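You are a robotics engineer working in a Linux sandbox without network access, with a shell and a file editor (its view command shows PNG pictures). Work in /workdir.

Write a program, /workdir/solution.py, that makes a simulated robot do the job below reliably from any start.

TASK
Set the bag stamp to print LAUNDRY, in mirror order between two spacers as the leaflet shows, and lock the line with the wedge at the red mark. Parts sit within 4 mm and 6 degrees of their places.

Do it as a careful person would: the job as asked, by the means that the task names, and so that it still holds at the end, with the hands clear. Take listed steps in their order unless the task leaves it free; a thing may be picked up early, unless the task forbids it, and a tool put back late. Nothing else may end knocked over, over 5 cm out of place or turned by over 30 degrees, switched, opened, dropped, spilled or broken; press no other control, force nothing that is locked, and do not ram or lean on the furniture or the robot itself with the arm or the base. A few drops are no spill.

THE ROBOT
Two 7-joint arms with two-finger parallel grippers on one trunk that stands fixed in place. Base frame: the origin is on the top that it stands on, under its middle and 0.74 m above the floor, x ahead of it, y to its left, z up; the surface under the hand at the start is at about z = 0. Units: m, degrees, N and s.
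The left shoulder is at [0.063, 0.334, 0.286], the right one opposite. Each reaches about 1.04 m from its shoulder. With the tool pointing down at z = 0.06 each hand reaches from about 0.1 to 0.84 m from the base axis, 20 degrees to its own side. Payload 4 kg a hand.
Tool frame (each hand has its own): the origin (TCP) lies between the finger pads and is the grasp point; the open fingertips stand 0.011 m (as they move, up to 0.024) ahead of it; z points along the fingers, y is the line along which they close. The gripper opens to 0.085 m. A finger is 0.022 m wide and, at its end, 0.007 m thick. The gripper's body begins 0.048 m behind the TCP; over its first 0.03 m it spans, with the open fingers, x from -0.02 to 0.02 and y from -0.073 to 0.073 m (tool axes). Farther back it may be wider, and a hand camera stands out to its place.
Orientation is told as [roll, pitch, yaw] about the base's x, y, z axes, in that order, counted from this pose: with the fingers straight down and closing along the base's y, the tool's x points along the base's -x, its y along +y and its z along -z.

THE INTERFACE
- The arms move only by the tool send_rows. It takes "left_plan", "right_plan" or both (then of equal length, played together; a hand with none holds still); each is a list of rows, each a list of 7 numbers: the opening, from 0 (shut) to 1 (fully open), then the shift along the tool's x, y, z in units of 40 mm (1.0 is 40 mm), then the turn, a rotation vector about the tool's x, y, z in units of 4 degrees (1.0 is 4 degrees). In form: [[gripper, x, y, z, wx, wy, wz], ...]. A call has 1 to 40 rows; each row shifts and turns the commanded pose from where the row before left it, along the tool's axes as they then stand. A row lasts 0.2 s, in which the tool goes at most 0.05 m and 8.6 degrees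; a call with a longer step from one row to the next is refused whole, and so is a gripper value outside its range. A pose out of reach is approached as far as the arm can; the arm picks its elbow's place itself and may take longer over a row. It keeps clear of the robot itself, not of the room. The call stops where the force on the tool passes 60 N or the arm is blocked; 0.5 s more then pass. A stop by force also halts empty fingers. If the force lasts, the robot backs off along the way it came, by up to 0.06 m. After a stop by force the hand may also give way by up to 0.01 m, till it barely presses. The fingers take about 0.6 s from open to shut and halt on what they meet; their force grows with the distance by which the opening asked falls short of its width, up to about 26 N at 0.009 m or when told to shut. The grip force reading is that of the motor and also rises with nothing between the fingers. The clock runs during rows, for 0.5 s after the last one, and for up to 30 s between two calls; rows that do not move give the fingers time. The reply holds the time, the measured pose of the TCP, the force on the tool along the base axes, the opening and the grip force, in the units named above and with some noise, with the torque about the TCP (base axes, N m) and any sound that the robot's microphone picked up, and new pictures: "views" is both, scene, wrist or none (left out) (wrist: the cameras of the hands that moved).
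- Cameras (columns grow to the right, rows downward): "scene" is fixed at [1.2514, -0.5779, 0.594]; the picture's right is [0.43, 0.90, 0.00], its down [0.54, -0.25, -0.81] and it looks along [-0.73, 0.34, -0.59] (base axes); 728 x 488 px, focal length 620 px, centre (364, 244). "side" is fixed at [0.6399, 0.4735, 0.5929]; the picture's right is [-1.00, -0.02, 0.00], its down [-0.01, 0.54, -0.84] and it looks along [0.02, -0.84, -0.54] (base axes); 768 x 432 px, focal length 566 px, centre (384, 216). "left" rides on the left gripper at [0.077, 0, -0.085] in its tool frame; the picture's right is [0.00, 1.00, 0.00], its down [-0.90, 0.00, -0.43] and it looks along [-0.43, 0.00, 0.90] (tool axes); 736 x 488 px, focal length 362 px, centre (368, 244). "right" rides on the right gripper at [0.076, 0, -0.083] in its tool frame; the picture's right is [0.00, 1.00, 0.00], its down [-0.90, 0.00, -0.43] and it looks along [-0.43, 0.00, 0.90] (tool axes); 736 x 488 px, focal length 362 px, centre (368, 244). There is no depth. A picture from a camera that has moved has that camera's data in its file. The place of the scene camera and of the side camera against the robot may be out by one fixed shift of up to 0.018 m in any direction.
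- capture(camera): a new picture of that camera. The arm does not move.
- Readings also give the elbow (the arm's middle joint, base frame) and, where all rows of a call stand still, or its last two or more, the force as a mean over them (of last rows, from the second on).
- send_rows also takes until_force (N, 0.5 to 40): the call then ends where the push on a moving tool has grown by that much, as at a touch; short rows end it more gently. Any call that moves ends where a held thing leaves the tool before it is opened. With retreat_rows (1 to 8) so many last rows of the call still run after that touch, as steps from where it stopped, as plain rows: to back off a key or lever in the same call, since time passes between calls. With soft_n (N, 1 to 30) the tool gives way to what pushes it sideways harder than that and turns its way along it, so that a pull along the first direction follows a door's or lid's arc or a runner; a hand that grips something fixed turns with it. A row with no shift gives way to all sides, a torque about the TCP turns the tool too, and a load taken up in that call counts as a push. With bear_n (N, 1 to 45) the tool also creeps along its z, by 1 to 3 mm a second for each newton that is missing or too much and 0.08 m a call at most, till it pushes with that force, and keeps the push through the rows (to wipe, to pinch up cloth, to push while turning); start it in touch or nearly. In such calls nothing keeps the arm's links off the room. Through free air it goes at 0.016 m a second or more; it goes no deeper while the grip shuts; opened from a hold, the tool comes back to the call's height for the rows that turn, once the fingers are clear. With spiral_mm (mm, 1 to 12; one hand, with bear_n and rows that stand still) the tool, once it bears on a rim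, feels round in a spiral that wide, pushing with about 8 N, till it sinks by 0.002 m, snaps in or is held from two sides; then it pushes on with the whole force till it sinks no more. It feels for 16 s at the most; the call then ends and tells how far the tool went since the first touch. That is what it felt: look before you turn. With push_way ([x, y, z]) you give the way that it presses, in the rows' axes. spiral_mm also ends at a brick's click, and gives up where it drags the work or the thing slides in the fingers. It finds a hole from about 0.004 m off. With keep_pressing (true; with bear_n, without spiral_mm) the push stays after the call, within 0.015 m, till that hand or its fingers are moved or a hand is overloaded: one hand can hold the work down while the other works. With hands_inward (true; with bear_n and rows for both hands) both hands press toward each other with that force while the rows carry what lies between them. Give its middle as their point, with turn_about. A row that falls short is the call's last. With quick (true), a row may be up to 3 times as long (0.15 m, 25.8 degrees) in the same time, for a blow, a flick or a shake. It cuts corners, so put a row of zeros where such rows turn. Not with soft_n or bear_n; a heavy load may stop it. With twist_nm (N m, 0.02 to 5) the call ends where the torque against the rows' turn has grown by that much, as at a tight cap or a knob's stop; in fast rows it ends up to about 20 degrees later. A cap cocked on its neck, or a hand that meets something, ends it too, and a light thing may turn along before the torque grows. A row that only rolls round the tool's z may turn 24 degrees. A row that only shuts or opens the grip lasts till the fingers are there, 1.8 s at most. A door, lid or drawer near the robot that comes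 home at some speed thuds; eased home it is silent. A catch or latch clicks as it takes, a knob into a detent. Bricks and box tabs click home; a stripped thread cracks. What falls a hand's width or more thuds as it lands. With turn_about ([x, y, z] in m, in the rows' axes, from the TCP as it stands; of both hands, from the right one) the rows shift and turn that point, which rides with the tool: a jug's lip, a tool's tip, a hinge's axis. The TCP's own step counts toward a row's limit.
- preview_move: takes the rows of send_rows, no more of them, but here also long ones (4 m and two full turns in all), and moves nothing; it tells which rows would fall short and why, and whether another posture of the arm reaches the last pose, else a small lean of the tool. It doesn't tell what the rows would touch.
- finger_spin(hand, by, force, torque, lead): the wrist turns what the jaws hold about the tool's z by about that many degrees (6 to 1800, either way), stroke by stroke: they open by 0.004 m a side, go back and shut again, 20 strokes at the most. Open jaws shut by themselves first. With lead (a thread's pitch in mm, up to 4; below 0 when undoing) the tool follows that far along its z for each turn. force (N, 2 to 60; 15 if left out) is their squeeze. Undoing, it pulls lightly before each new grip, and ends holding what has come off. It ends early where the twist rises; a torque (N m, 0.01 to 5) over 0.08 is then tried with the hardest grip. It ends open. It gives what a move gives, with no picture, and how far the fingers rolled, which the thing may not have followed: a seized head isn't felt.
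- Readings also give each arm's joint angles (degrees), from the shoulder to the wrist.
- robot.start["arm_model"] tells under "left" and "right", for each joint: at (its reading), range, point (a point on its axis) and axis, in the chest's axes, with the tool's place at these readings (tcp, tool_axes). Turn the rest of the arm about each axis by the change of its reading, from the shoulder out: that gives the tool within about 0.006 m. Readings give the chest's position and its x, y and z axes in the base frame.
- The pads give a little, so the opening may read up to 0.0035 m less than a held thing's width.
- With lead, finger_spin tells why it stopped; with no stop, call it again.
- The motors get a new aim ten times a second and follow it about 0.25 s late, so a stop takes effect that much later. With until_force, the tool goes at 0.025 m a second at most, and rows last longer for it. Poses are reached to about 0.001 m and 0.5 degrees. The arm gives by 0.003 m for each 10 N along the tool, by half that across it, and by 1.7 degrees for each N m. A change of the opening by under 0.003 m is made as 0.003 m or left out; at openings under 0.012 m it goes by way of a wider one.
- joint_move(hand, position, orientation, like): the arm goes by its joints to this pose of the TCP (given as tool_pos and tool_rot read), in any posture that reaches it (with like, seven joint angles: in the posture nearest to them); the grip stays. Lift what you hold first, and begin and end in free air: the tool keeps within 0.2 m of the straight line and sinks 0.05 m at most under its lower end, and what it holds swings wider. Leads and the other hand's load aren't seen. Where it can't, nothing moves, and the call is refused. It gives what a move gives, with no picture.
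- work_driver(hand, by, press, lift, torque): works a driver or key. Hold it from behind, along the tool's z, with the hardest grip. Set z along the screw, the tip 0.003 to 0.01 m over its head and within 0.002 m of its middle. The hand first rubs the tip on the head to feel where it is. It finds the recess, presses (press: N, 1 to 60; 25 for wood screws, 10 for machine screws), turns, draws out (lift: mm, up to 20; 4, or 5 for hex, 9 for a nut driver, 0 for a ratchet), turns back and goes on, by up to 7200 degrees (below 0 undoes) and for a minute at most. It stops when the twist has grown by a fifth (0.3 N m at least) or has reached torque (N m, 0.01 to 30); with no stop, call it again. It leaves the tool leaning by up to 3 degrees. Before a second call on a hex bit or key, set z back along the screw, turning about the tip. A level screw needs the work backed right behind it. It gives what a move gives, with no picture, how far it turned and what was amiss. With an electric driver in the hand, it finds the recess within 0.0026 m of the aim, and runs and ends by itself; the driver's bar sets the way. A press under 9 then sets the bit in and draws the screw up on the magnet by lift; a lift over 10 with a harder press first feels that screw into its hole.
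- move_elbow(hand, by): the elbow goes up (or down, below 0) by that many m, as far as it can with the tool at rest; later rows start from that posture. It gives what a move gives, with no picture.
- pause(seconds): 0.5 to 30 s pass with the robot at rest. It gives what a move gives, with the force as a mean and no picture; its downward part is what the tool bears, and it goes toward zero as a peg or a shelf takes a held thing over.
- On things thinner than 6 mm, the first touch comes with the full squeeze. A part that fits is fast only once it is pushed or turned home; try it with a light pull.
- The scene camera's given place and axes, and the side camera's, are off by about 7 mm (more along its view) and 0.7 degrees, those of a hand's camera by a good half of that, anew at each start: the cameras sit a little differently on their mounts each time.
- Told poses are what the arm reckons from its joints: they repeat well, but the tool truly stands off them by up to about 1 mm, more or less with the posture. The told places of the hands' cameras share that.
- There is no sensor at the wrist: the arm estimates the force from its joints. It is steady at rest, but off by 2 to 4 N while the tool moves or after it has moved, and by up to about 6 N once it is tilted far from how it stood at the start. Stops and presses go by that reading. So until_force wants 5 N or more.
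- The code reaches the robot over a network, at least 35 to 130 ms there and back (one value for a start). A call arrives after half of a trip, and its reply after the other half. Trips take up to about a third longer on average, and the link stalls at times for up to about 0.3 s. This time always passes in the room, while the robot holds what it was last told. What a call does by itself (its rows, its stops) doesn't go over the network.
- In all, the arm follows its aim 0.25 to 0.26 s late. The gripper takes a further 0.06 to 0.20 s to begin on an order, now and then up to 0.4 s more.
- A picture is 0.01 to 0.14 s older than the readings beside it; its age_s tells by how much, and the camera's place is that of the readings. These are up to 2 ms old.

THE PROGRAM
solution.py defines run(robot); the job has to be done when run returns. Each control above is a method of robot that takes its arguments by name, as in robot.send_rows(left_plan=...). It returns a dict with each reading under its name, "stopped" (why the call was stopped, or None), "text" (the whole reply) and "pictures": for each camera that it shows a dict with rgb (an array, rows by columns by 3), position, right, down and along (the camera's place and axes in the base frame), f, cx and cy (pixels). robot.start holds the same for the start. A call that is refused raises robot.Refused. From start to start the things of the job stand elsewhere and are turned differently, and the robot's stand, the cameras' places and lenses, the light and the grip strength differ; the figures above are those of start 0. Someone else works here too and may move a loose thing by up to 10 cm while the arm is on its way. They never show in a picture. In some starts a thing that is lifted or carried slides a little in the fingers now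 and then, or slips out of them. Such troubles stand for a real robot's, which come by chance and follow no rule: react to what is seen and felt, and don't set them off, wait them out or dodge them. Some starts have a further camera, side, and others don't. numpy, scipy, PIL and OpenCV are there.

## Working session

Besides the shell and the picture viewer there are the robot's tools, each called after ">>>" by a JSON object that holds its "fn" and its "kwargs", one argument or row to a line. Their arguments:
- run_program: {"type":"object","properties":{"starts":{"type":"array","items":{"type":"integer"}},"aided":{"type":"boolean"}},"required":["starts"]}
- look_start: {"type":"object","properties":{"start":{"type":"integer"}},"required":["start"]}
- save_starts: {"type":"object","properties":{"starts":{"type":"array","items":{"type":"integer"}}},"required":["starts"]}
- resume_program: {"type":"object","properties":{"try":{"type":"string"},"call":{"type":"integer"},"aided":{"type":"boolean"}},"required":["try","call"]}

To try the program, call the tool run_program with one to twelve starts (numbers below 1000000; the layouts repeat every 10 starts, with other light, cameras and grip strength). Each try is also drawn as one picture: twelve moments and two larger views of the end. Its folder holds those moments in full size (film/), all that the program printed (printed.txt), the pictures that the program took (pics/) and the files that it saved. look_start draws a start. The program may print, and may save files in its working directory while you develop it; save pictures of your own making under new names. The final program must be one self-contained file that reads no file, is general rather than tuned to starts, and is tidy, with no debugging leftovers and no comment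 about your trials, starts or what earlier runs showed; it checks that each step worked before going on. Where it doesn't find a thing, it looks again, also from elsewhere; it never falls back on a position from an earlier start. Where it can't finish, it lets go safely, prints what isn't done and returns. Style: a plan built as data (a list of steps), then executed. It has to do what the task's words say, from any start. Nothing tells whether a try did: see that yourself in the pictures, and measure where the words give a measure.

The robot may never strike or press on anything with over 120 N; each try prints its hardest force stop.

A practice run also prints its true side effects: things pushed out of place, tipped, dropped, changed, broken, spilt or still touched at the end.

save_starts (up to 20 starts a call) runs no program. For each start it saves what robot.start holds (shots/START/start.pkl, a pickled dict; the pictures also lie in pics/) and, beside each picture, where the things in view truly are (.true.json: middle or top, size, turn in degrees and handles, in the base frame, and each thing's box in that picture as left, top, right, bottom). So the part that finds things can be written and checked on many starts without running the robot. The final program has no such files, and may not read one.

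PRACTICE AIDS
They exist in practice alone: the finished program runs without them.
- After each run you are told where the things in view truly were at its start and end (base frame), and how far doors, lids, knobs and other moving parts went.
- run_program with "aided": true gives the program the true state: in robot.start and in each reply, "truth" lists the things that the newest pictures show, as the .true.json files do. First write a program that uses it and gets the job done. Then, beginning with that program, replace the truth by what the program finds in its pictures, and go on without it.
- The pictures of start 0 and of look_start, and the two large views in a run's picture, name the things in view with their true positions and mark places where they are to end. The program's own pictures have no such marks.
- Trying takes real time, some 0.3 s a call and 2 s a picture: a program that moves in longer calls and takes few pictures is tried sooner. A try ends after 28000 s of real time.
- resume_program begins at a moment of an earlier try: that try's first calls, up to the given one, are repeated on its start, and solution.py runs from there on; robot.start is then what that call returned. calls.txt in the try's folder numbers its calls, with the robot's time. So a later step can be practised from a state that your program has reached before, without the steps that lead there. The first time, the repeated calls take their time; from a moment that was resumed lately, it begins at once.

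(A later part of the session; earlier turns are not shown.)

```bash
cd /workdir; ls; ls runs; wc -l src/*
```

```text
body.py
cal.pkl
core.py
crop.py
dv.py
ed.py
geo.pkl
geo.py
hooks.py
log002.pkl
log003.pkl
lst.py
m1.npy
mk.sh
mont.py
off.py
pics
runs
shots
solution.py
src
start0
stocks.pkl
t_a.py
t_b.py
t_s.py
v
xlib.py
xp1.py
002_start1
003_start1
004_start9
005_start19
006_start0
006_start11
006_start15
006_start2
006_start3
006_start4
006_start5
006_start6
006_start7
006_start8
007_start100
008_start101
008_start105
008_start108
  331 src/10_base.py
  250 src/20_view.py
  223 src/30_find.py
  120 src/35_stock.py
  124 src/40_arm.py
  155 src/50_plan.py
  336 src/60_job.py
 1539 total
```

```bash
cd /workdir; cat src/10_base.py src/20_view.py
```

```text
"""Set the bag stamp to print LAUNDRY and lock the line with the wedge.

Lengths are in mm and angles in degrees; poses are 4 x 4 matrices in the base frame.
A thing's own frame stands on the middle of its foot, with x along the line of type
(toward the red mark) and y toward the head of the letters.
"""
import itertools
from collections import Counter
from dataclasses import dataclass
from functools import cache, cached_property

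import cv2
import numpy as np
from scipy import ndimage
from scipy.spatial.transform import Rotation

# ---------------------------------------------------------------- the kit

LENGTH = 30.0                      # of every part, across the line
BODY, RELIEF, STROKE = 25.0, 2.0, 1.8
POCKET_X, POCKET_Y, FLOOR, RIM = 97.0, 15.7, 10.0, 21.0
WIDTH = {"L": 18, "A": 24, "U": 22, "N": 23, "D": 21, "R": 20, "Y": 25,
         "P": 19, "T": 27, "V": 26, "spacer": 14, "wedge": 10}
H = 10.5                           # half the height of a letter's centre lines
STROKES = {                        # mirrored, as they stand on the blocks
    "L": [[(5, H), (5, -H), (-5, -H)]],
    "A": [[(-8, -H), (0, H), (8, -H)], [(-5.6, -4.2), (5.6, -4.2)]],
    "U": [[(-7, H), (-7, -6.3), (-3.5, -H), (3.5, -H), (7, -6.3), (7, H)]],
    "N": [[(-7.5, H), (-7.5, -H), (7.5, H), (7.5, -H)]],
    "D": [[(6.5, H), (-1, H), (-6.5, 5.2), (-6.5, -5.2), (-1, -H), (6.5, -H), (6.5, H)]],
    "R": [[(6, -H), (6, H), (-2.2, H), (-6, 7.3), (-6, 2.7), (-2.2, -0.4), (6, -0.4)],
          [(0, -0.4), (-6, -H)]],
    "Y": [[(-8.5, H), (0, 0), (8.5, H)], [(0, 0), (0, -H)]],
    "P": [[(5.5, -H), (5.5, H), (-2, H), (-5.5, 7.3), (-5.5, 1.7), (-2, -1.4), (5.5, -1.4)]],
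    "T": [[(-9.5, H), (9.5, H)], [(0, H), (0, -H)]],
    "V": [[(-9, H), (0, -H), (9, H)]],
}
HEIGHT = {**dict.fromkeys(STROKES, BODY), "spacer": 22.0, "wedge": 24.0}
SAME_TURNED_ROUND = ("N", "spacer", "wedge")

WORD = "LAUNDRY"
LINE = ["spacer", *WORD[::-1], "spacer", "wedge"]      # from the far end to the red mark


class Trouble(Exception):
    """A step did not work, but may on another attempt."""


class GiveUp(Exception):
    """The job cannot be finished."""


# ---------------------------------------------------------------- geometry

X, Y, Z = np.eye(3)


def unit(v):
    return v / np.maximum(np.linalg.norm(v, axis=-1, keepdims=True), 1e-9)


def apart(a, b):
    """The distance between places, seen from above."""
    return np.linalg.norm(np.asarray(a)[..., :2] - np.asarray(b)[..., :2], axis=-1)


def wrap(angle):
    return (angle + 180.0) % 360.0 - 180.0


def frame(position=(0, 0, 0), rotation=np.eye(3)):
    pose = np.eye(4)
    pose[:3, :3], pose[:3, 3] = rotation, position
    return pose


def shift(x=0.0, y=0.0, z=0.0):
    return frame((x, y, z))


def turn(rotvec):
    return frame(rotation=Rotation.from_rotvec(rotvec, degrees=True).as_matrix())


def twist(step):
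    """The pose reached by a shift (first three numbers) and a turn (last three)."""
    return shift(*step[:3]) @ turn(step[3:])


def between(a, b):
    """Shift and turn from pose a to pose b, in the axes of a."""
    d = inv(a) @ b
    return np.r_[d[:3, 3], Rotation.from_matrix(d[:3, :3]).as_rotvec(degrees=True)]


def inv(pose):
    return frame(-pose[:3, :3].T @ pose[:3, 3], pose[:3, :3].T)


def apply(pose, points):
    return np.asarray(points) @ pose[:3, :3].T + pose[:3, 3]


def standing(x, y, yaw, z=0.0):
    return shift(x, y, z) @ turn(yaw * Z)


def heading(pose):
    return np.degrees(np.arctan2(-pose[0, 1], pose[1, 1]))


def tilt(pose):
    return np.degrees(np.arccos(np.clip(pose[2, 2], -1, 1)))


def box(x0, x1, y0, y1, z0, z1):
    return np.array([[x0, y0, z0], [x1, y1, z1]], float)


def hidden_by(eye, points, pose, boxes, margin):
    """Which points lie behind one of the boxes (given in the frame pose), seen from eye."""
    back = inv(pose)
    start = apply(back, eye)
    rays = apply(back, points) - start
    rays[np.abs(rays) < 1e-9] = 1e-9
    hidden = np.zeros(len(points), bool)
    for low, high in boxes:
        a, b = (low - margin - start) / rays, (high + margin - start) / rays
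        enter, leave = np.minimum(a, b).max(1), np.maximum(a, b).min(1)
        hidden |= (enter < leave) & (enter < 1) & (leave > 0)
    return hidden


# ---------------------------------------------------------------- shapes

# What the picture does across an edge, going outward from the solid.
LIGHTER, DARKER, LESS_WARM, CHANGES = range(4)


def edge(a, b, face, other, cue, outline=True, step=2.5):
    """Sample rows: point, tangent, normals of the two faces, cue, shows as outline only."""
    a, b = np.array(a, float), np.array(b, float)
    length = np.linalg.norm(b - a)
    spots = np.linspace(1.2, length - 1.2, max(2, int(length / step)))
    return [np.r_[a + s * unit(b - a), unit(b - a), face, other, cue, outline] for s in spots]


def box_edges(solid, cue, outline=True, step=2.5, keep=lambda normal: True):
    rows = []
    for along in range(3):
        i, j = (along + 1) % 3, (along + 2) % 3
        for side_i in (0, 1):
            for side_j in (0, 1):
                ends = solid.copy()
                ends[:, i], ends[:, j] = solid[side_i, i], solid[side_j, j]
                faces = np.eye(3)[i] * (2 * side_i - 1), np.eye(3)[j] * (2 * side_j - 1)
                if keep(faces[0] + faces[1]):
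                    rows += edge(*ends, *faces, cue, outline, step)
    return rows


def segments(letter):
    return [np.array(pair, float) for line in STROKES[letter] for pair in zip(line, line[1:])]


def stroke_distance(letter, xy):
    nearest = np.inf
    for a, b in segments(letter):
        along = np.clip((xy - a) @ (b - a) / ((b - a) @ (b - a)), 0, 1)
        nearest = np.minimum(nearest, np.linalg.norm(xy - a - along[..., None] * (b - a), axis=-1))
    return nearest


def relief_edges(letter):
    rows = []
    for a, b in segments(letter):
        t = unit(b - a)
        n = np.array([-t[1], t[0]])
        spots = np.linspace(a, b, int(np.linalg.norm(b - a) / 2) + 2)
        walls = [(p, s * n) for p in spots for s in (1, -1)] + [(a, -t), (b, t)]
        for p, out in walls:
            if stroke_distance(letter, p + 3.2 * out) > 3.1:
                for z, face in ((BODY + RELIEF, Z), (BODY, -Z)):
                    rows.append(np.r_[p + STROKE * out, z, -out[1], out[0], 0, face, out, 0,
                                      LIGHTER, True])
    return rows


class Shape:
    """The solid boxes of a thing and points on the edges that show in pictures."""

    def __init__(self, boxes, rows):
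        rows = np.array(rows)
        self.boxes = boxes
        self.points, self.tangents, self.faces, self.others = np.split(rows[:, :12], 4, axis=1)
        self.cues, self.outline = rows[:, 12].astype(int), rows[:, 13] > 0


def part_box(kind, inset=0.0):
    x, y = WIDTH[kind] / 2 - inset, LENGTH / 2 - inset
    return box(-x, x, -y, y, 0, HEIGHT[kind] - inset)


def part_shape(kind):
    if kind == "spacer":
        rows = box_edges(part_box(kind, 0.2), CHANGES, outline=False, step=2)
    elif kind == "wedge":
        rows = wedge_edges()
    else:
        rows = box_edges(part_box(kind, 0.15), LESS_WARM, step=4) + relief_edges(kind)
    return Shape([part_box(kind)], rows)


def wedge_edges():
    """Straight above, tapering toward the foot."""
    x, y, top, waist, foot = WIDTH["wedge"] / 2, LENGTH / 2, HEIGHT["wedge"] - 0.2, 9.0, 3.8
    rows = box_edges(box(-x, x, -y, y, waist, top), LESS_WARM, step=2, keep=lambda n: n[2] >= 0)
    rows += box_edges(box(-foot, foot, -y, y, 0, top), LESS_WARM, step=2, keep=lambda n: n[2] < 0)
    for i, j in itertools.product((1, -1), repeat=2):
        rows += edge((i * x, j * y, waist), (i * foot, j * y, 0), i * X, j * Y, LESS_WARM, step=1.5)
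    return rows


def chase_shape():
    base, rim = box(-111, 111, -32, 32, 0, FLOOR), box(-108, 108.8, -26.8, 26.8, FLOOR, RIM - 0.3)
    x, y, top = POCKET_X + 0.15, POCKET_Y + 0.1, RIM - 0.3
    rows = box_edges(base, LIGHTER, step=6)
    rows += box_edges(rim, CHANGES, step=4, keep=lambda n: n[2] > 0)
    for s in (1, -1):
        rows += edge((-x, s * y, top), (x, s * y, top), Z, -s * Y, DARKER, False, 4)
        rows += edge((s * x, -y, top), (s * x, y, top), Z, -s * X, DARKER, False, 2)
    for a, b, out in (((100.1, -12), (100.1, 12), -X), ((106.1, -12), (106.1, 12), X),
                      ((100.1, -12), (106.1, -12), -Y), ((100.1, 12), (106.1, 12), Y)):
        rows += edge((*a, RIM), (*b, RIM), Z, out, LESS_WARM, False, 2)
    walls = [box(-108, -x, -26.8, 26.8, FLOOR, top), box(x, 108.8, -26.8, 26.8, FLOOR, top),
             box(-x, x, -26.8, -y, FLOOR, top), box(-x, x, y, 26.8, FLOOR, top)]
    return Shape([base] + walls, rows)


SHAPES = {**{kind: part_shape(kind) for kind in WIDTH}, "chase": chase_shape()}


@dataclass(eq=False)
class Thing:
    kind: str
    pose: np.ndarray

    @property
    def shape(self):
        return SHAPES[self.kind]

    @property
    def size(self):
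        return np.ptp(self.shape.boxes[0], axis=0)

    @property
    def middle(self):
        return apply(self.pose, self.size[2] / 2 * Z)

    @property
    def corners(self):
        return apply(self.pose, list(itertools.product(*self.shape.boxes[0].T)))

    @property
    def coloured_spots(self):
        """Points on the face that is uppermost, or on the chase's red mark."""
        if self.kind == "chase":
            return apply(self.pose, [(103, y, RIM) for y in (-6, 0, 6)])
        up = np.abs(self.pose[2, :3]).argmax()
        spots = np.array(list(itertools.product((-0.2, 0, 0.2), repeat=2)))
        spots = np.insert(spots, up, 0.5 * np.sign(self.pose[2, up]), axis=1)
        return apply(self.pose, (spots + Z / 2) * self.size)

    def distance(self, points):
        """From the thing's surface; below zero inside it."""
        local = apply(inv(self.pose), points)
        gaps = np.array([np.maximum(low - local, local - high) for low, high in self.shape.boxes])
        return (np.linalg.norm(np.maximum(gaps, 0), axis=-1) + np.minimum(gaps.max(-1), 0)).min(0)

    def neighbours(self, things):
        """Those that stand near enough to hide some of this one."""
        return [other for other in things if other is not self and
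                apart(other.middle, self.middle) < 45 + max(*self.size, *other.size) * 0.7]


def laid_down(kind, attitude, xy=(0, 0), level=0.0):
    """The part, turned so, resting on that level with its middle over xy."""
    part = Thing(kind, attitude)
    bottom = part.corners[:, 2].min() - (RELIEF if kind in STROKES and tilt(attitude) > 135 else 0)
    return Thing(kind, shift(*(np.asarray(xy)[:2] - part.middle[:2]), level - bottom) @ attitude)


UPRIGHT = np.eye(4)
ON_A_SIDE = [turn(90 * axis) for axis in (X, -X, Y, -Y)]
UPSIDE_DOWN = turn(180 * Y)


# ---------------------------------------------------------------- the hand

FULL_OPENING, FINGER_WIDTH = 85.0, 22.0
POINTING_DOWN = turn(180 * Y)
WRIST_AND_CAMERA = [box(-62, 45, -45, 45, -330, -81), box(45, 95, -23, 23, -115, -78)]


def tip_length(opening):
    """How far the fingertips stand ahead of the TCP; they swing forward as they shut."""
    return np.sqrt(57.1 ** 2 - (opening / 2 - 5.3) ** 2) - 32.7


def gripper_boxes(opening):
    """Pads, the links behind them, knuckles and palm, in the tool's frame."""
    gap, tip = opening / 2, tip_length(opening)
    one_side = [box(-11, 11, gap, gap + 7.3, tip - 38, tip),
                box(-9, 9, gap + 5, gap + 16, tip - 40, tip - 9),
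                box(-21, 21, gap - 1, gap + 38, -75, tip - 34),
                box(-21, 21, 0.72 * gap, gap + 10, -75, tip - 34 - 0.25 * gap)]
    other_side = [np.sort(solid * [1, -1, 1], axis=0) for solid in one_side]
    return one_side + other_side + [box(-38, 38, -45, 45, -140, -58)]


@cache
def hand_points(opening):
    """Points all over the hand's outside, closer together on its small parts."""
    points = []
    for solid in gripper_boxes(opening) + WRIST_AND_CAMERA:
        size = np.ptp(solid, axis=0)
        step = np.clip(size.min() / 3, 3.7, 15)
        spans = [np.linspace(*ends, int(np.ceil(side / step)) + 1) for ends, side in zip(solid.T, size)]
        lattice = np.array(list(itertools.product(*spans)))
        points.append(lattice[((lattice == solid[0]) | (lattice == solid[1])).any(1)])
    return np.vstack(points)


# ---------------------------------------------------------------- pictures

class Camera:
    """The hand camera: its told place on the tool, how it truly sits, and its colour cast."""

    def __init__(self, told):
        self.told, self.error, self.table_warmth = told, np.zeros(6), 0.0

    def learn_table_colour(self, views):
        """The table is the bluest of the large areas."""
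        values = np.concatenate([warmth(view.image[::4, ::4]).ravel() for view in views])
        self.table_warmth = np.median(values[values < np.percentile(values, 10) + 0.07])


def warmth(colours):
    red, blue = colours[..., 0], colours[..., 2]
    return (red - blue) / (red + blue + 20)


def told_camera(picture):
    axes = np.array([picture[name] for name in ("right", "down", "along")]).T
    return frame(1000 * np.array(picture["position"]), Rotation.from_matrix(axes).as_matrix())


def level_grid(centre, radius, cell):
    span = cell * np.arange(-round(radius / cell), round(radius / cell) + 1)
    return np.stack(np.meshgrid(centre[0] + span, centre[1] + span), -1)


def at_level(xy, z):
    return np.concatenate([xy, np.full((*xy.shape[:-1], 1), z)], -1)


class View:
    """One picture of the hand camera, with the tool's pose and opening at that time."""

    def __init__(self, picture, camera, opening):
        self.told = told_camera(picture)
        self.focal = picture["f"]
        self.centre = np.array([picture["cx"], picture["cy"]]) - 0.5
        self.rgb = np.asarray(picture["rgb"])
        self.camera, self.opening = camera, opening
        self.tool = self.told @ inv(camera.told)

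    @property
    def pose(self):
        return self.told @ twist(self.camera.error)

    @cached_property
    def image(self):
        """Smoothed colours, scaled to a standard brightness."""
        image = cv2.GaussianBlur(self.rgb.astype(np.float32), (0, 0), 0.7)
        return image * np.float32(120 / max(np.percentile(image[::4, ::4].mean(2), 70), 30))

    @cached_property
    def tint(self):
        """How much warmer than the table each pixel is."""
        return warmth(self.image) - np.float32(self.camera.table_warmth)

    @cached_property
    def unblocked(self):
        """One where the picture is not covered by the gripper."""
        rows, columns = self.rgb.shape[:2]
        pixels = np.mgrid[2:columns:4, 2:rows:4].T
        far = apply(self.pose, 500 * at_level((pixels - self.centre) / self.focal, 1.0))
        shown = self.shows(far.reshape(-1, 3)).reshape(far.shape[:2]).astype(np.uint8)
        return cv2.resize(cv2.erode(shown, None), (columns, rows)).astype(np.float32)

    def project(self, points):
        seen = apply(inv(self.pose), points)
        return self.focal * seen[..., :2] / np.maximum(seen[..., 2:], 1e-3) + self.centre

    def sample(self, image, pixels):
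        where = np.clip(pixels, -9, 9999).astype(np.float32)
        found = cv2.remap(image, where if where.ndim == 3 else where[None], None, cv2.INTER_CUBIC,
                          borderMode=cv2.BORDER_REPLICATE)
        return found if where.ndim == 3 else found[0]

    def silhouettes(self, things):
        """One where the picture shows one of these things."""
        mask = np.zeros(self.rgb.shape[:2], np.uint8)
        for thing in things:
            for solid in thing.shape.boxes:
                corners = apply(thing.pose, list(itertools.product(*solid.T)))
                if (apply(inv(self.pose), corners)[:, 2] > 20).all():
                    outline = cv2.convexHull(np.round(self.project(corners)).astype(np.int32))
                    cv2.fillConvexPoly(mask, outline, 1)
        return cv2.dilate(mask, np.ones((9, 9))).astype(np.float32)

    def read(self, image, points):
        """The image's values at these points, and which of them are clear of the gripper."""
        pixels = self.project(points)
        return self.sample(image, pixels), self.sample(self.unblocked, pixels) > 0.5

    def shows(self, points, others=()):
        """Which points are in the picture, and behind neither the gripper nor other things."""
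        pixels, eye = self.project(points), self.pose[:3, 3]
        size = np.array(self.rgb.shape[1::-1])
        shown = ((pixels > 5) & (pixels < size - 5)).all(1)
        shown &= ~hidden_by(eye, points, self.tool, gripper_boxes(self.opening), 1.0)
        for other in others:
            shown &= ~hidden_by(eye, points, other.pose, other.shape.boxes, 0.8)
        return shown

    def edges(self, thing, others=()):
        """The thing's visible edge samples: their numbers, pixels and outward directions."""
        shape, pose, eye = thing.shape, thing.pose, self.pose[:3, 3]
        toward = unit(apply(inv(pose), eye) - shape.points)
        a, b = (toward * shape.faces).sum(1), (toward * shape.others).sum(1)
        index = np.flatnonzero(np.where(shape.outline, a * b < 0, np.maximum(a, b) > 0.05))
        points = apply(pose, shape.points[index])
        shown = self.shows(points, thing.neighbours(others))
        shown &= ~hidden_by(eye, points, pose, shape.boxes, -1.3)
        index, points = index[shown], points[shown]
        pixels = self.project(points)
        along = self.project(points + 0.1 * shape.tangents[index] @ pose[:3, :3].T) - pixels
        normals = unit(along[:, ::-1] * [-1, 1])
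        from_behind = (shape.outline & (b > a))[index, None]
        out = np.where(from_behind, shape.faces[index], shape.others[index])
        outward = self.project(points + 0.1 * out @ pose[:3, :3].T) - pixels
        return index, pixels, normals * np.where((outward * normals).sum(1) < 0, -1, 1)[:, None]

    def find_edges(self, pixels, normals, cues, reach):
        """How far along each normal the picture shows the edge (NaN where it does not)."""
        if not len(pixels):
            return np.zeros(0)
        steps = np.arange(-reach - 1, reach + 1.01, 0.5)
        lines = pixels[:, None] + steps[:, None] * normals[:, None]
        aside = (normals[:, ::-1] * [-1, 1])[:, None]
        profile = sum(self.sample(self.image, lines + k * aside) for k in (-1, 0, 1)) / 3
        strength = edge_strength(profile[:, 2:] - profile[:, :-2], cues[:, None])
        steps = steps[2:-2]
        before, here, after = strength[:, :-2], strength[:, 1:-1], strength[:, 2:]
        peaks = np.where((here >= before) & (here >= after), here, 0)
        best = (peaks * np.exp(-0.5 * (steps / reach) ** 2)).argmax(1)
        a, b, c, peak = (v[np.arange(len(best)), best] for v in (before, here, after, peaks))
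        offsets = steps[best] + 0.25 * (a - c) / np.minimum(a - 2 * b + c, -1e-6)
        return np.where(peak > 3.0, offsets, np.nan)

    def edge_errors(self, thing, others, reach):
        """The visible edge samples: their points, normals and offsets in pixels."""
        index, pixels, normals = self.edges(thing, others)
        offsets = self.find_edges(pixels, normals, thing.shape.cues[index], reach)
        return apply(thing.pose, thing.shape.points[index]), normals, offsets

    def likeness(self, letter, others=()):
        """How well the picture correlates with the letter's face; None if that is out of sight."""
        xy, bare = FACES[letter.kind]
        points = apply(letter.pose, at_level(xy, BODY + RELIEF / 2))
        shown = self.shows(points, letter.neighbours(others))
        if unit(self.pose[:3, 3] - letter.middle) @ letter.pose[:3, 2] < 0.3 or shown.mean() < 0.6:
            return None
        seen = self.read(self.image, points[shown])[0][:, 0]
        return float(unit(seen - seen.mean()) @ unit(bare[shown] - bare[shown].mean()))


def edge_strength(change, cues):
    light = change.mean(-1)
    return np.select([cues == LIGHTER, cues == DARKER, cues == LESS_WARM],
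                     [light, -light, change[..., 2] - change[..., 0]],
                     np.linalg.norm(change, axis=-1) / np.sqrt(3))


def bare_wood(letter, xy):
    """One beside the letter's strokes, zero on them."""
    return np.clip(0.5 + (stroke_distance(letter, xy) - STROKE) / 1.5, 0, 1)


def on_face(letter, xy):
    return (np.abs(xy) < [WIDTH[letter] / 2 - 0.4, LENGTH / 2 - 0.4]).all(-1)


def face_samples(letter):
    xy = level_grid((0, 0), LENGTH / 2, 1.0)
    xy = xy[on_face(letter, xy)]
    return xy, bare_wood(letter, xy)


FACES = {letter: face_samples(letter) for letter in STROKES}


# ---------------------------------------------------------------- fitting shapes to pictures

# How far a pose's six numbers (shift, turn) are expected to be out before a fit.
FIXED = 1e-3
ON_TABLE = np.array([20, 20, FIXED, FIXED, FIXED, 20])
ACROSS_ONLY = np.array([FIXED, 1, FIXED, FIXED, FIXED, 0.5])
IN_POCKET = np.array([3, 1, 1, 0.5, 1, 2])
FIRMLY_HELD = np.array([3, 0.7, 0.3, 0.3, 2, 0.7])
SLID = np.array([6, 0.7, 6, 0.3, 15, 0.7])
ANYHOW = np.array([10, 10, 10, 20, 20, 20])
CAMERA_SPREAD = np.array([4, 4, 6, 0.5, 0.5, 0.5])


def pixel_jacobian(view, pose, points, normals):
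    """How far the points move along their normals (pixels) as the frame pose is twisted."""
    camera = view.pose
    seen = apply(inv(camera), points)
    slope = np.c_[normals, -(normals * seen[:, :2]).sum(1) / seen[:, 2]] * view.focal / seen[:, 2:]
    slope = slope @ camera[:3, :3].T @ pose[:3, :3]
    return np.c_[slope, np.radians(np.cross(apply(inv(pose), points), slope))]


def robust_step(jacobians, offsets, spread, so_far, scale):
    """Least squares step that discounts stray edges and stays near the starting values."""
    jacobian, offsets = np.vstack(jacobians), np.concatenate(offsets)
    found = np.isfinite(offsets)
    jacobian, offsets, step = jacobian[found], offsets[found], np.zeros(len(spread))
    for _ in range(5):
        weighted = jacobian.T / (1 + ((offsets - jacobian @ step) / scale) ** 2)
        step = np.linalg.solve(weighted @ jacobian + np.diag(spread ** -2.0),
                               weighted @ offsets - so_far / spread ** 2)
    return step


def refine(thing, views, others=(), spread=ON_TABLE, axes=np.eye(4), reaches=(4, 3, 2, 2)):
    """Move the thing until its edges lie on those in the pictures; spread is told in axes."""
    origin = frame(thing.middle, axes[:3, :3])
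    own, total = inv(origin) @ thing.pose, np.zeros(6)
    for reach in reaches:
        found = [(view, *view.edge_errors(thing, others, reach)) for view in views]
        jacobians = [pixel_jacobian(view, origin @ twist(total), points, normals)
                     for view, points, normals, _ in found]
        total += robust_step(jacobians, [f[-1] for f in found], spread, total, reach / 3)
        thing.pose = origin @ twist(total) @ own
    return thing


def adjust(camera, things, sightings, scale):
    """Fit the camera's mount together with the things, from offsets seen in the pictures."""
    spread = np.r_[CAMERA_SPREAD, np.tile(ON_TABLE, len(things))]
    jacobians = []
    for view, thing, points, normals, _ in sightings:
        first = 6 + 6 * things.index(thing)
        jacobians.append(np.zeros((len(points), len(spread))))
        jacobians[-1][:, :6] = -pixel_jacobian(view, view.pose, points, normals)
        jacobians[-1][:, first:first + 6] = pixel_jacobian(view, thing.pose, points, normals)
    so_far = np.r_[camera.error, np.zeros(6 * len(things))]
    step = robust_step(jacobians, [s[-1] for s in sightings], spread, so_far, scale).reshape(-1, 6)
    camera.error = camera.error + step[0]
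    for thing, change in zip(things, step[1:]):
        thing.pose = thing.pose @ twist(change)


def calibrate(camera, views, things, reaches):
    for reach in reaches:
        adjust(camera, things, [(view, thing, *view.edge_errors(thing, things, reach))
                                for view in views for thing in things], reach / 3)
```

```bash
cd /workdir; cat src/30_find.py src/35_stock.py
```

```text
# ---------------------------------------------------------------- finding things

TABLE_TINT = 0.06
TINTS = {**dict.fromkeys(STROKES, (0.15, 0.55)),
         "spacer": (0.04, 0.3), "wedge": (0.35, 2.0), "chase": (0.25, 2.0)}
SEATED, CONVINCING, SEARCHED_FOR, BEYOND_DOUBT = 0.45, 0.55, 0.62, 0.78
GLYPH_CELL, GLYPH_RADIUS = 1.5, 20


def edge_support(thing, views, others=()):
    """The share of the thing's visible edge samples that the pictures bear out."""
    offsets = np.concatenate([view.edge_errors(thing, others, 2)[-1] for view in views])
    return float(np.sum(np.abs(offsets) < 1.2) / max(len(offsets), 16))


def shape_support(thing, views, others=()):
    """How well the pictures bear out the thing's edges and its letter, from 0 to 1."""
    likeness = [view.likeness(thing, others) if thing.kind in STROKES else 1.0 for view in views]
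    letter = np.mean([value for value in likeness if value is not None] or [0.7])
    return float(edge_support(thing, views, others) * letter)


def evidence(thing, views, others=()):
    """The same, counting also that it has its colour and does not stand inside another thing."""
    spots, (low, high), near = thing.coloured_spots, TINTS[thing.kind], thing.neighbours(others)
    tints = np.concatenate([view.read(view.tint, spots)[0][view.shows(spots, near)] for view in views])
    if not len(tints) or any(other.distance(thing.middle) < 3 for other in near):
        return 0.0
    return shape_support(thing, views, others) * float(np.mean((tints > low) & (tints < high)))


def glyph_templates():
    """Every letter's face at every tenth degree: names, masks and patterns."""
    grid = level_grid((0, 0), GLYPH_RADIUS, GLYPH_CELL).reshape(-1, 2)
    names = [(letter, yaw) for letter in STROKES for yaw in range(0, 360, 10)]
    masks, patterns = np.zeros((2, len(names), len(grid)), np.float32)
    for mask, pattern, (letter, yaw) in zip(masks, patterns, names):
        xy = grid @ turn(yaw * Z)[:2, :2]
        face = on_face(letter, xy)
        bare = bare_wood(letter, xy[face])
        mask[face], pattern[face] = 1, unit(bare - bare.mean())
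    return names, masks, patterns


GLYPHS = glyph_templates()


def peaks(scores, separation, least, most):
    """Rows and columns of the highest local maxima."""
    high = (scores == ndimage.maximum_filter(scores, 2 * int(separation) + 1)) & (scores > least)
    return [tuple(cell) for cell in np.argwhere(high)[np.argsort(-scores[high])[:most]]]


def find_letters(view, centre, radius, level=0.0):
    """The upright letter blocks that one picture shows."""
    names, masks, patterns = GLYPHS
    grid = level_grid(centre, radius + GLYPH_RADIUS, GLYPH_CELL)
    points = at_level(grid, level + BODY + RELIEF / 2)
    tint, shown = view.read(view.tint, points)
    wood = view.read(view.image, points)[0][..., 0]

    def share(mask, size):
        return ndimage.uniform_filter(mask.astype(np.float32), int(size / GLYPH_CELL) | 1)

    likely = (share(tint > 0.2, 20) > 0.5) & (share(tint > TABLE_TINT, 18) > 0.95)
    likely &= (share(tint < 0.55, 20) > 0.9) & (share(shown, 24) > 0.97)
    likely &= share(shown & (tint < TABLE_TINT), 90) > 0.15
    width = int(np.sqrt(masks.shape[1]))
    windows = np.lib.stride_tricks.sliding_window_view(np.pad(wood, width // 2), (width, width))
    patches = windows[likely].reshape(-1, width ** 2)
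    variance = patches ** 2 @ masks.T - (patches @ masks.T) ** 2 / masks.sum(1)
    scores = patches @ patterns.T / np.sqrt(np.maximum(variance, 0) + 1e4)
    best, numbers = np.zeros(wood.shape), np.cumsum(likely).reshape(wood.shape) - 1
    best[likely] = scores.max(1)
    found = []
    for cell in peaks(best, 10 / GLYPH_CELL, 0.6, 16):
        nearby = likely & (apart(grid, grid[cell]) < 4)
        local = scores[numbers[nearby]]
        guesses = {}
        for k in np.argsort(-local.max(0))[:12]:
            letter, yaw = names[k]
            pose = standing(*grid[nearby][local[:, k].argmax()], yaw, level)
            guesses.setdefault(letter, Thing(letter, pose))
        fitted = [refine(guess, [view], reaches=(3, 2, 2)) for guess in guesses.values()]
        found.append(max(fitted, key=lambda letter: evidence(letter, [view])))
    return [letter for letter in found if evidence(letter, [view]) > CONVINCING]


def edge_directions(views, grid, level):
    """Edge directions (as doubled angles) on a level; only what lies there agrees between views."""
    total, count = 0.0, 0.0
    for view in views:
        colours, shown = view.read(view.image, at_level(grid, level))
        colours = cv2.GaussianBlur(colours, (0, 0), 0.7)
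        slope = cv2.Sobel(colours, -1, 1, 0) + 1j * cv2.Sobel(colours, -1, 0, 1)
        total += shown * (slope ** 2).sum(-1) / ((np.abs(slope) ** 2).sum(-1) + 1500)
        count += shown
    mean = total / np.maximum(count, min(len(views), 2))
    return np.dstack([mean.real, mean.imag]).astype(np.float32)


def outline_guesses(model, views, centre, radius, most):
    """Places and headings at which the outline of the model's top fits the pictures."""
    points = apply(model.pose, model.shape.points) - model.middle * [1, 1, 0]
    tangents = model.shape.tangents @ model.pose[:3, :3].T
    top = (points[:, 2] > points[:, 2].max() - 1) & (np.abs(tangents[:, 2]) < 0.1)
    spots, along = points[top, :2] @ [1, 1j], tangents[top, :2] @ [1, 1j]
    extent = np.abs(spots).max()
    cell = max(1.25, extent / 55)
    grid = level_grid(centre, radius, cell)
    half = int(extent / cell) + 2
    field = edge_directions(views, grid, points[top, 2].mean())
    field = np.pad(field, ((half, half), (half, half), (0, 0)))
    best, best_yaw = np.zeros((2, *grid.shape[:2]), np.float32)
    for yaw in np.arange(0, 180, np.degrees(2 * cell / extent)):
        rotation = np.exp(1j * np.radians(yaw))
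        where, across = np.round(spots * rotation / cell) + half * (1 + 1j), -(along * rotation) ** 2
        template = np.zeros((2 * half + 1, 2 * half + 1, 2), np.float32)
        np.add.at(template, (where.imag.astype(int), where.real.astype(int)),
                  np.c_[across.real, across.imag] / len(spots))
        scores = cv2.matchTemplate(field, template, cv2.TM_CCORR)
        best_yaw[scores > best] = yaw
        best = np.maximum(best, scores)
    centred = shift(*-model.middle[:2]) @ model.pose
    half_turns = (0,) if model.kind == "spacer" else (0, 180)
    return [Thing(model.kind, standing(*grid[peak], best_yaw[peak] + half_turn) @ centred)
            for peak in peaks(best, 3, 0.15, most) for half_turn in half_turns]


def best_fits(guesses, views, others, **fit):
    """The guesses refined, each with its evidence, the best first."""
    scored = [(evidence(refine(guess, views, others, **fit), views, others), guess) for guess in guesses]
    return sorted(scored, key=lambda pair: -pair[0])


def merge_letters(camera, views):
    """Find the letters in every view and set the camera's mount so that the views agree."""
    seen = [(view, letter) for view in views for letter in find_letters(view, view.tool[:2, 3], 400)]
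    letters, marks = [], []
    for kind in STROKES:
        group = [(view, letter) for view, letter in seen if letter.kind == kind]
        if group:
            surest = max(group, key=lambda pair: evidence(pair[1], [pair[0]]))[1]
            letters.append(Thing(kind, surest.pose))
            marks += [(view, letters[-1], view.project(apply(letter.pose, BODY * Z)))
                      for view, letter in group if apart(letter.middle, surest.middle) < 40]
    for scale in (20, 5, 2, 1) if marks else ():
        sightings = []
        for view, letter, pixel in marks:
            top = apply(letter.pose, BODY * Z)
            sightings.append((view, letter, np.array([top, top]), np.eye(2), pixel - view.project(top)))
        adjust(camera, letters, sightings, scale)
    return letters


def resting_guesses(kind, views, centre, radius, levels, attitudes):
    most = 4 + int(radius / 20)
    return [guess for attitude in attitudes for level in levels
            for guess in outline_guesses(laid_down(kind, attitude, level=level), views, centre, radius, most)]


def tilted_fits(fits, views, others):
    """Let the best fits tip and turn freely, for a part that leans on something."""
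    chance = np.random.default_rng(0)
    for _ in range(4):
        guesses = []
        for _, part in fits[:4]:
            for _ in range(15):
                nudge = twist(chance.normal(size=6) * [3, 3, 3, 15, 15, 15])
                guesses.append(Thing(part.kind, shift(*part.middle) @ nudge @ shift(*-part.middle) @ part.pose))
        fits = fits[:4] + best_fits(guesses, views, others, spread=ANYHOW, reaches=(8, 6, 4, 3, 2))
        fits.sort(key=lambda pair: -pair[0])
    return fits


class Site:
    """How high the surroundings may be at each place, as far as the pictures could see past them."""

    CELL, UNSEEN = 2.5, 275.0
    LEVELS = (240, 210, 180, 150, 125, 100, 80, 65, 50, 40, 30, 22, 15, 8, 0)

    def __init__(self, views, things, centre, radius):
        self.grid = level_grid(centre, radius, self.CELL)
        self.heights = np.full(self.grid.shape[:2], self.UNSEEN)
        sights = [np.dstack([view.tint < TABLE_TINT, view.silhouettes(things)]).astype(np.float32)
                  for view in views]
        for level in self.LEVELS:
            table, known, strange = np.zeros((3, *self.heights.shape), bool)
            for view, sight in zip(views, sights):
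                values, shown = view.read(sight, at_level(self.grid, level))
                table |= shown & (values[..., 0] > 0.5)
                known |= shown & (values[..., 1] > 0.5)
                strange |= shown & (values < 0.5).all(-1)
            self.heights[table | (known & ~strange)] = level
        self.heights = ndimage.median_filter(self.heights, 3)
        self.small = np.where(self.heights < 70, self.heights, 0)
        self.likely = np.minimum(self.heights, 25 + 2.2 * self.CELL * ndimage.distance_transform_edt(self.heights))

    def cells(self, points):
        cells = np.round((np.asarray(points)[..., :2] - self.grid[0, 0]) / self.CELL).astype(int)
        cells = np.clip(cells, 0, len(self.grid) - 1)
        return cells[..., 1], cells[..., 0]

    def on_table(self, point):
        return self.heights[self.cells(point)] <= 80

    def intrusion(self, points, heights):
        """How deep the points reach below those heights."""
        return float(np.max(heights[self.cells(points)] - points[:, 2], initial=0))

    def risk(self, points):
        """A cost for reaching into small things that were seen, and a lesser one for unseen space."""
        return (10 * min(self.intrusion(points, self.small), 10)
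                + 0.2 * min(self.intrusion(points, self.likely), 150))

    def room(self, things):
        """For each place, the distance to the nearest thing or edge of the table."""
        room = ndimage.distance_transform_edt(self.heights == 0) * self.CELL
        for thing in things:
            room = np.minimum(room, thing.distance(at_level(self.grid, 5.0)))
        return room


# ---------------------------------------------------------------- what is where

def slot(index):
    """Where that part of the line belongs, in the chase's frame."""
    start = -POCKET_X + sum(WIDTH[kind] for kind in LINE[:index])
    room = POCKET_X - start if LINE[index] == "wedge" else WIDTH[LINE[index]]
    return shift(start + room / 2, 0, FLOOR)


def quarter_turns_from_upright(kind, pose):
    angle = tilt(pose)
    return (min(angle, 180 - angle) if kind == "spacer" else angle) / 90


class Stock:
    """The chase, the parts set in it, the loose parts and the one in the hand."""

    def __init__(self):
        self.chase, self.site, self.held = None, None, None
        self.loose, self.set_count = [], 0

    @property
    def line(self):
        return [Thing(LINE[index], self.chase.pose @ slot(index)) for index in range(self.set_count)]

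    @property
    def fixtures(self):
        return [self.chase, *self.line] if self.chase else []

    @property
    def things(self):
        return self.fixtures + self.loose

    @property
    def missing(self):
        known = [thing.kind for thing in self.loose + [self.held, self.chase] if thing]
        return list((Counter(["chase", *LINE[self.set_count:]]) - Counter(known)).elements())

    @property
    def unseen_letters(self):
        known = [part.kind for part in self.loose + [self.held] if part] + LINE[:self.set_count]
        return set(STROKES) - set(known)

    def on_chase(self, part):
        x, y, _ = apply(inv(self.chase.pose), part.middle)
        return abs(x) < POCKET_X + 15 and abs(y) < POCKET_Y + 20

    def confirm(self, thing, views, spread=ON_TABLE):
        """Fit the thing anew where it is believed to be; tell whether it is there."""
        others = [other for other in self.things + [self.held] if other and other is not thing]
        copy, axes = Thing(thing.kind, thing.pose), turn(heading(thing.pose) * Z)
        if np.ptp(np.sort(thing.corners[:, 2])[:4]) > 0.1:
            spread = ANYHOW / 5
        refine(copy, views, others, spread, axes, (4, 3, 2, 2) if spread is ACROSS_ONLY else (7, 5, 3, 2, 2))
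        there = shape_support(copy, views, others) > CONVINCING
        if there:
            thing.pose = copy.pose
        return there

    def take(self, views, centre, radius):
        """Check the things believed to be hereabouts, and search for those that are missing."""
        def gone(thing):
            in_sight = any(view.shows(thing.corners).mean() > 0.7 for view in views)
            return in_sight and apart(thing.middle, centre) < radius and not self.confirm(thing, views)

        self.loose = [part for part in self.loose if not gone(part)]
        if self.chase and gone(self.chase):
            self.chase = None
        if not self.chase:
            self.chase = self.search("chase", views, centre, radius)
        for view in views:
            for letter in find_letters(view, centre, radius) if self.unseen_letters else ():
                if letter.kind in self.unseen_letters and self.confirm(letter, views):
                    self.loose.append(letter)
        for kind in self.missing if self.chase else ():
            part = self.search(kind, views, centre, radius)
            if part:
                self.loose.append(part)

    def search(self, kind, views, centre, radius):
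        """The thing standing upright on the table, else lying anyhow on it or on the chase."""
        others, fits = self.things, []
        ways = [([0], [UPRIGHT])]
        if kind != "chase":
            ways.append(([0], [*ON_A_SIDE, UPSIDE_DOWN]))
            if self.chase.distance(at_level(np.asarray(centre)[:2], 0.0)) < radius:
                ways.append(([FLOOR, RIM], [UPRIGHT, *ON_A_SIDE, UPSIDE_DOWN]))
        for levels, attitudes in ways:
            guesses = [guess for guess in resting_guesses(kind, views, centre, radius, levels, attitudes)
                       if kind == "chase" or self.plausible(guess, others)]
            fits = sorted(fits + best_fits(guesses, views, others), key=lambda pair: -pair[0])
            if fits and fits[0][0] > BEYOND_DOUBT:
                return fits[0][1]
        if fits and kind != "chase":
            free = tilted_fits(fits, views, others)
            fits = free if free[0][0] > fits[0][0] + 0.08 else fits
        return fits[0][1] if fits and fits[0][0] > SEARCHED_FOR else None

    def plausible(self, guess, others):
        """Over the table, borne by something, and not inside another thing."""
        return (self.site.on_table(guess.middle)
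                and (guess.corners[:, 2].min() < 3 or self.on_chase(guess))
                and all(other.distance(guess.middle) > 3 for other in others))

    def count_seated(self, views, count):
        """How many of the first count parts the pictures show in their places, without a gap."""
        line = [Thing(LINE[index], self.chase.pose @ slot(index)) for index in range(count)]
        for index, model in enumerate(line):
            others = [self.chase, *line[:index], *line[index + 1:]]
            if not any(view.shows(model.coloured_spots, others).all() for view in views):
                if index < count - 1:
                    continue
                return index
            part = refine(Thing(model.kind, model.pose), views, others, IN_POCKET, model.pose)
            error = np.abs(between(model.pose, part.pose))
            if shape_support(part, views, others) < SEATED or (error > [3, 2, 2.5, 4, 4, 4]).any():
                return index
        return count
```

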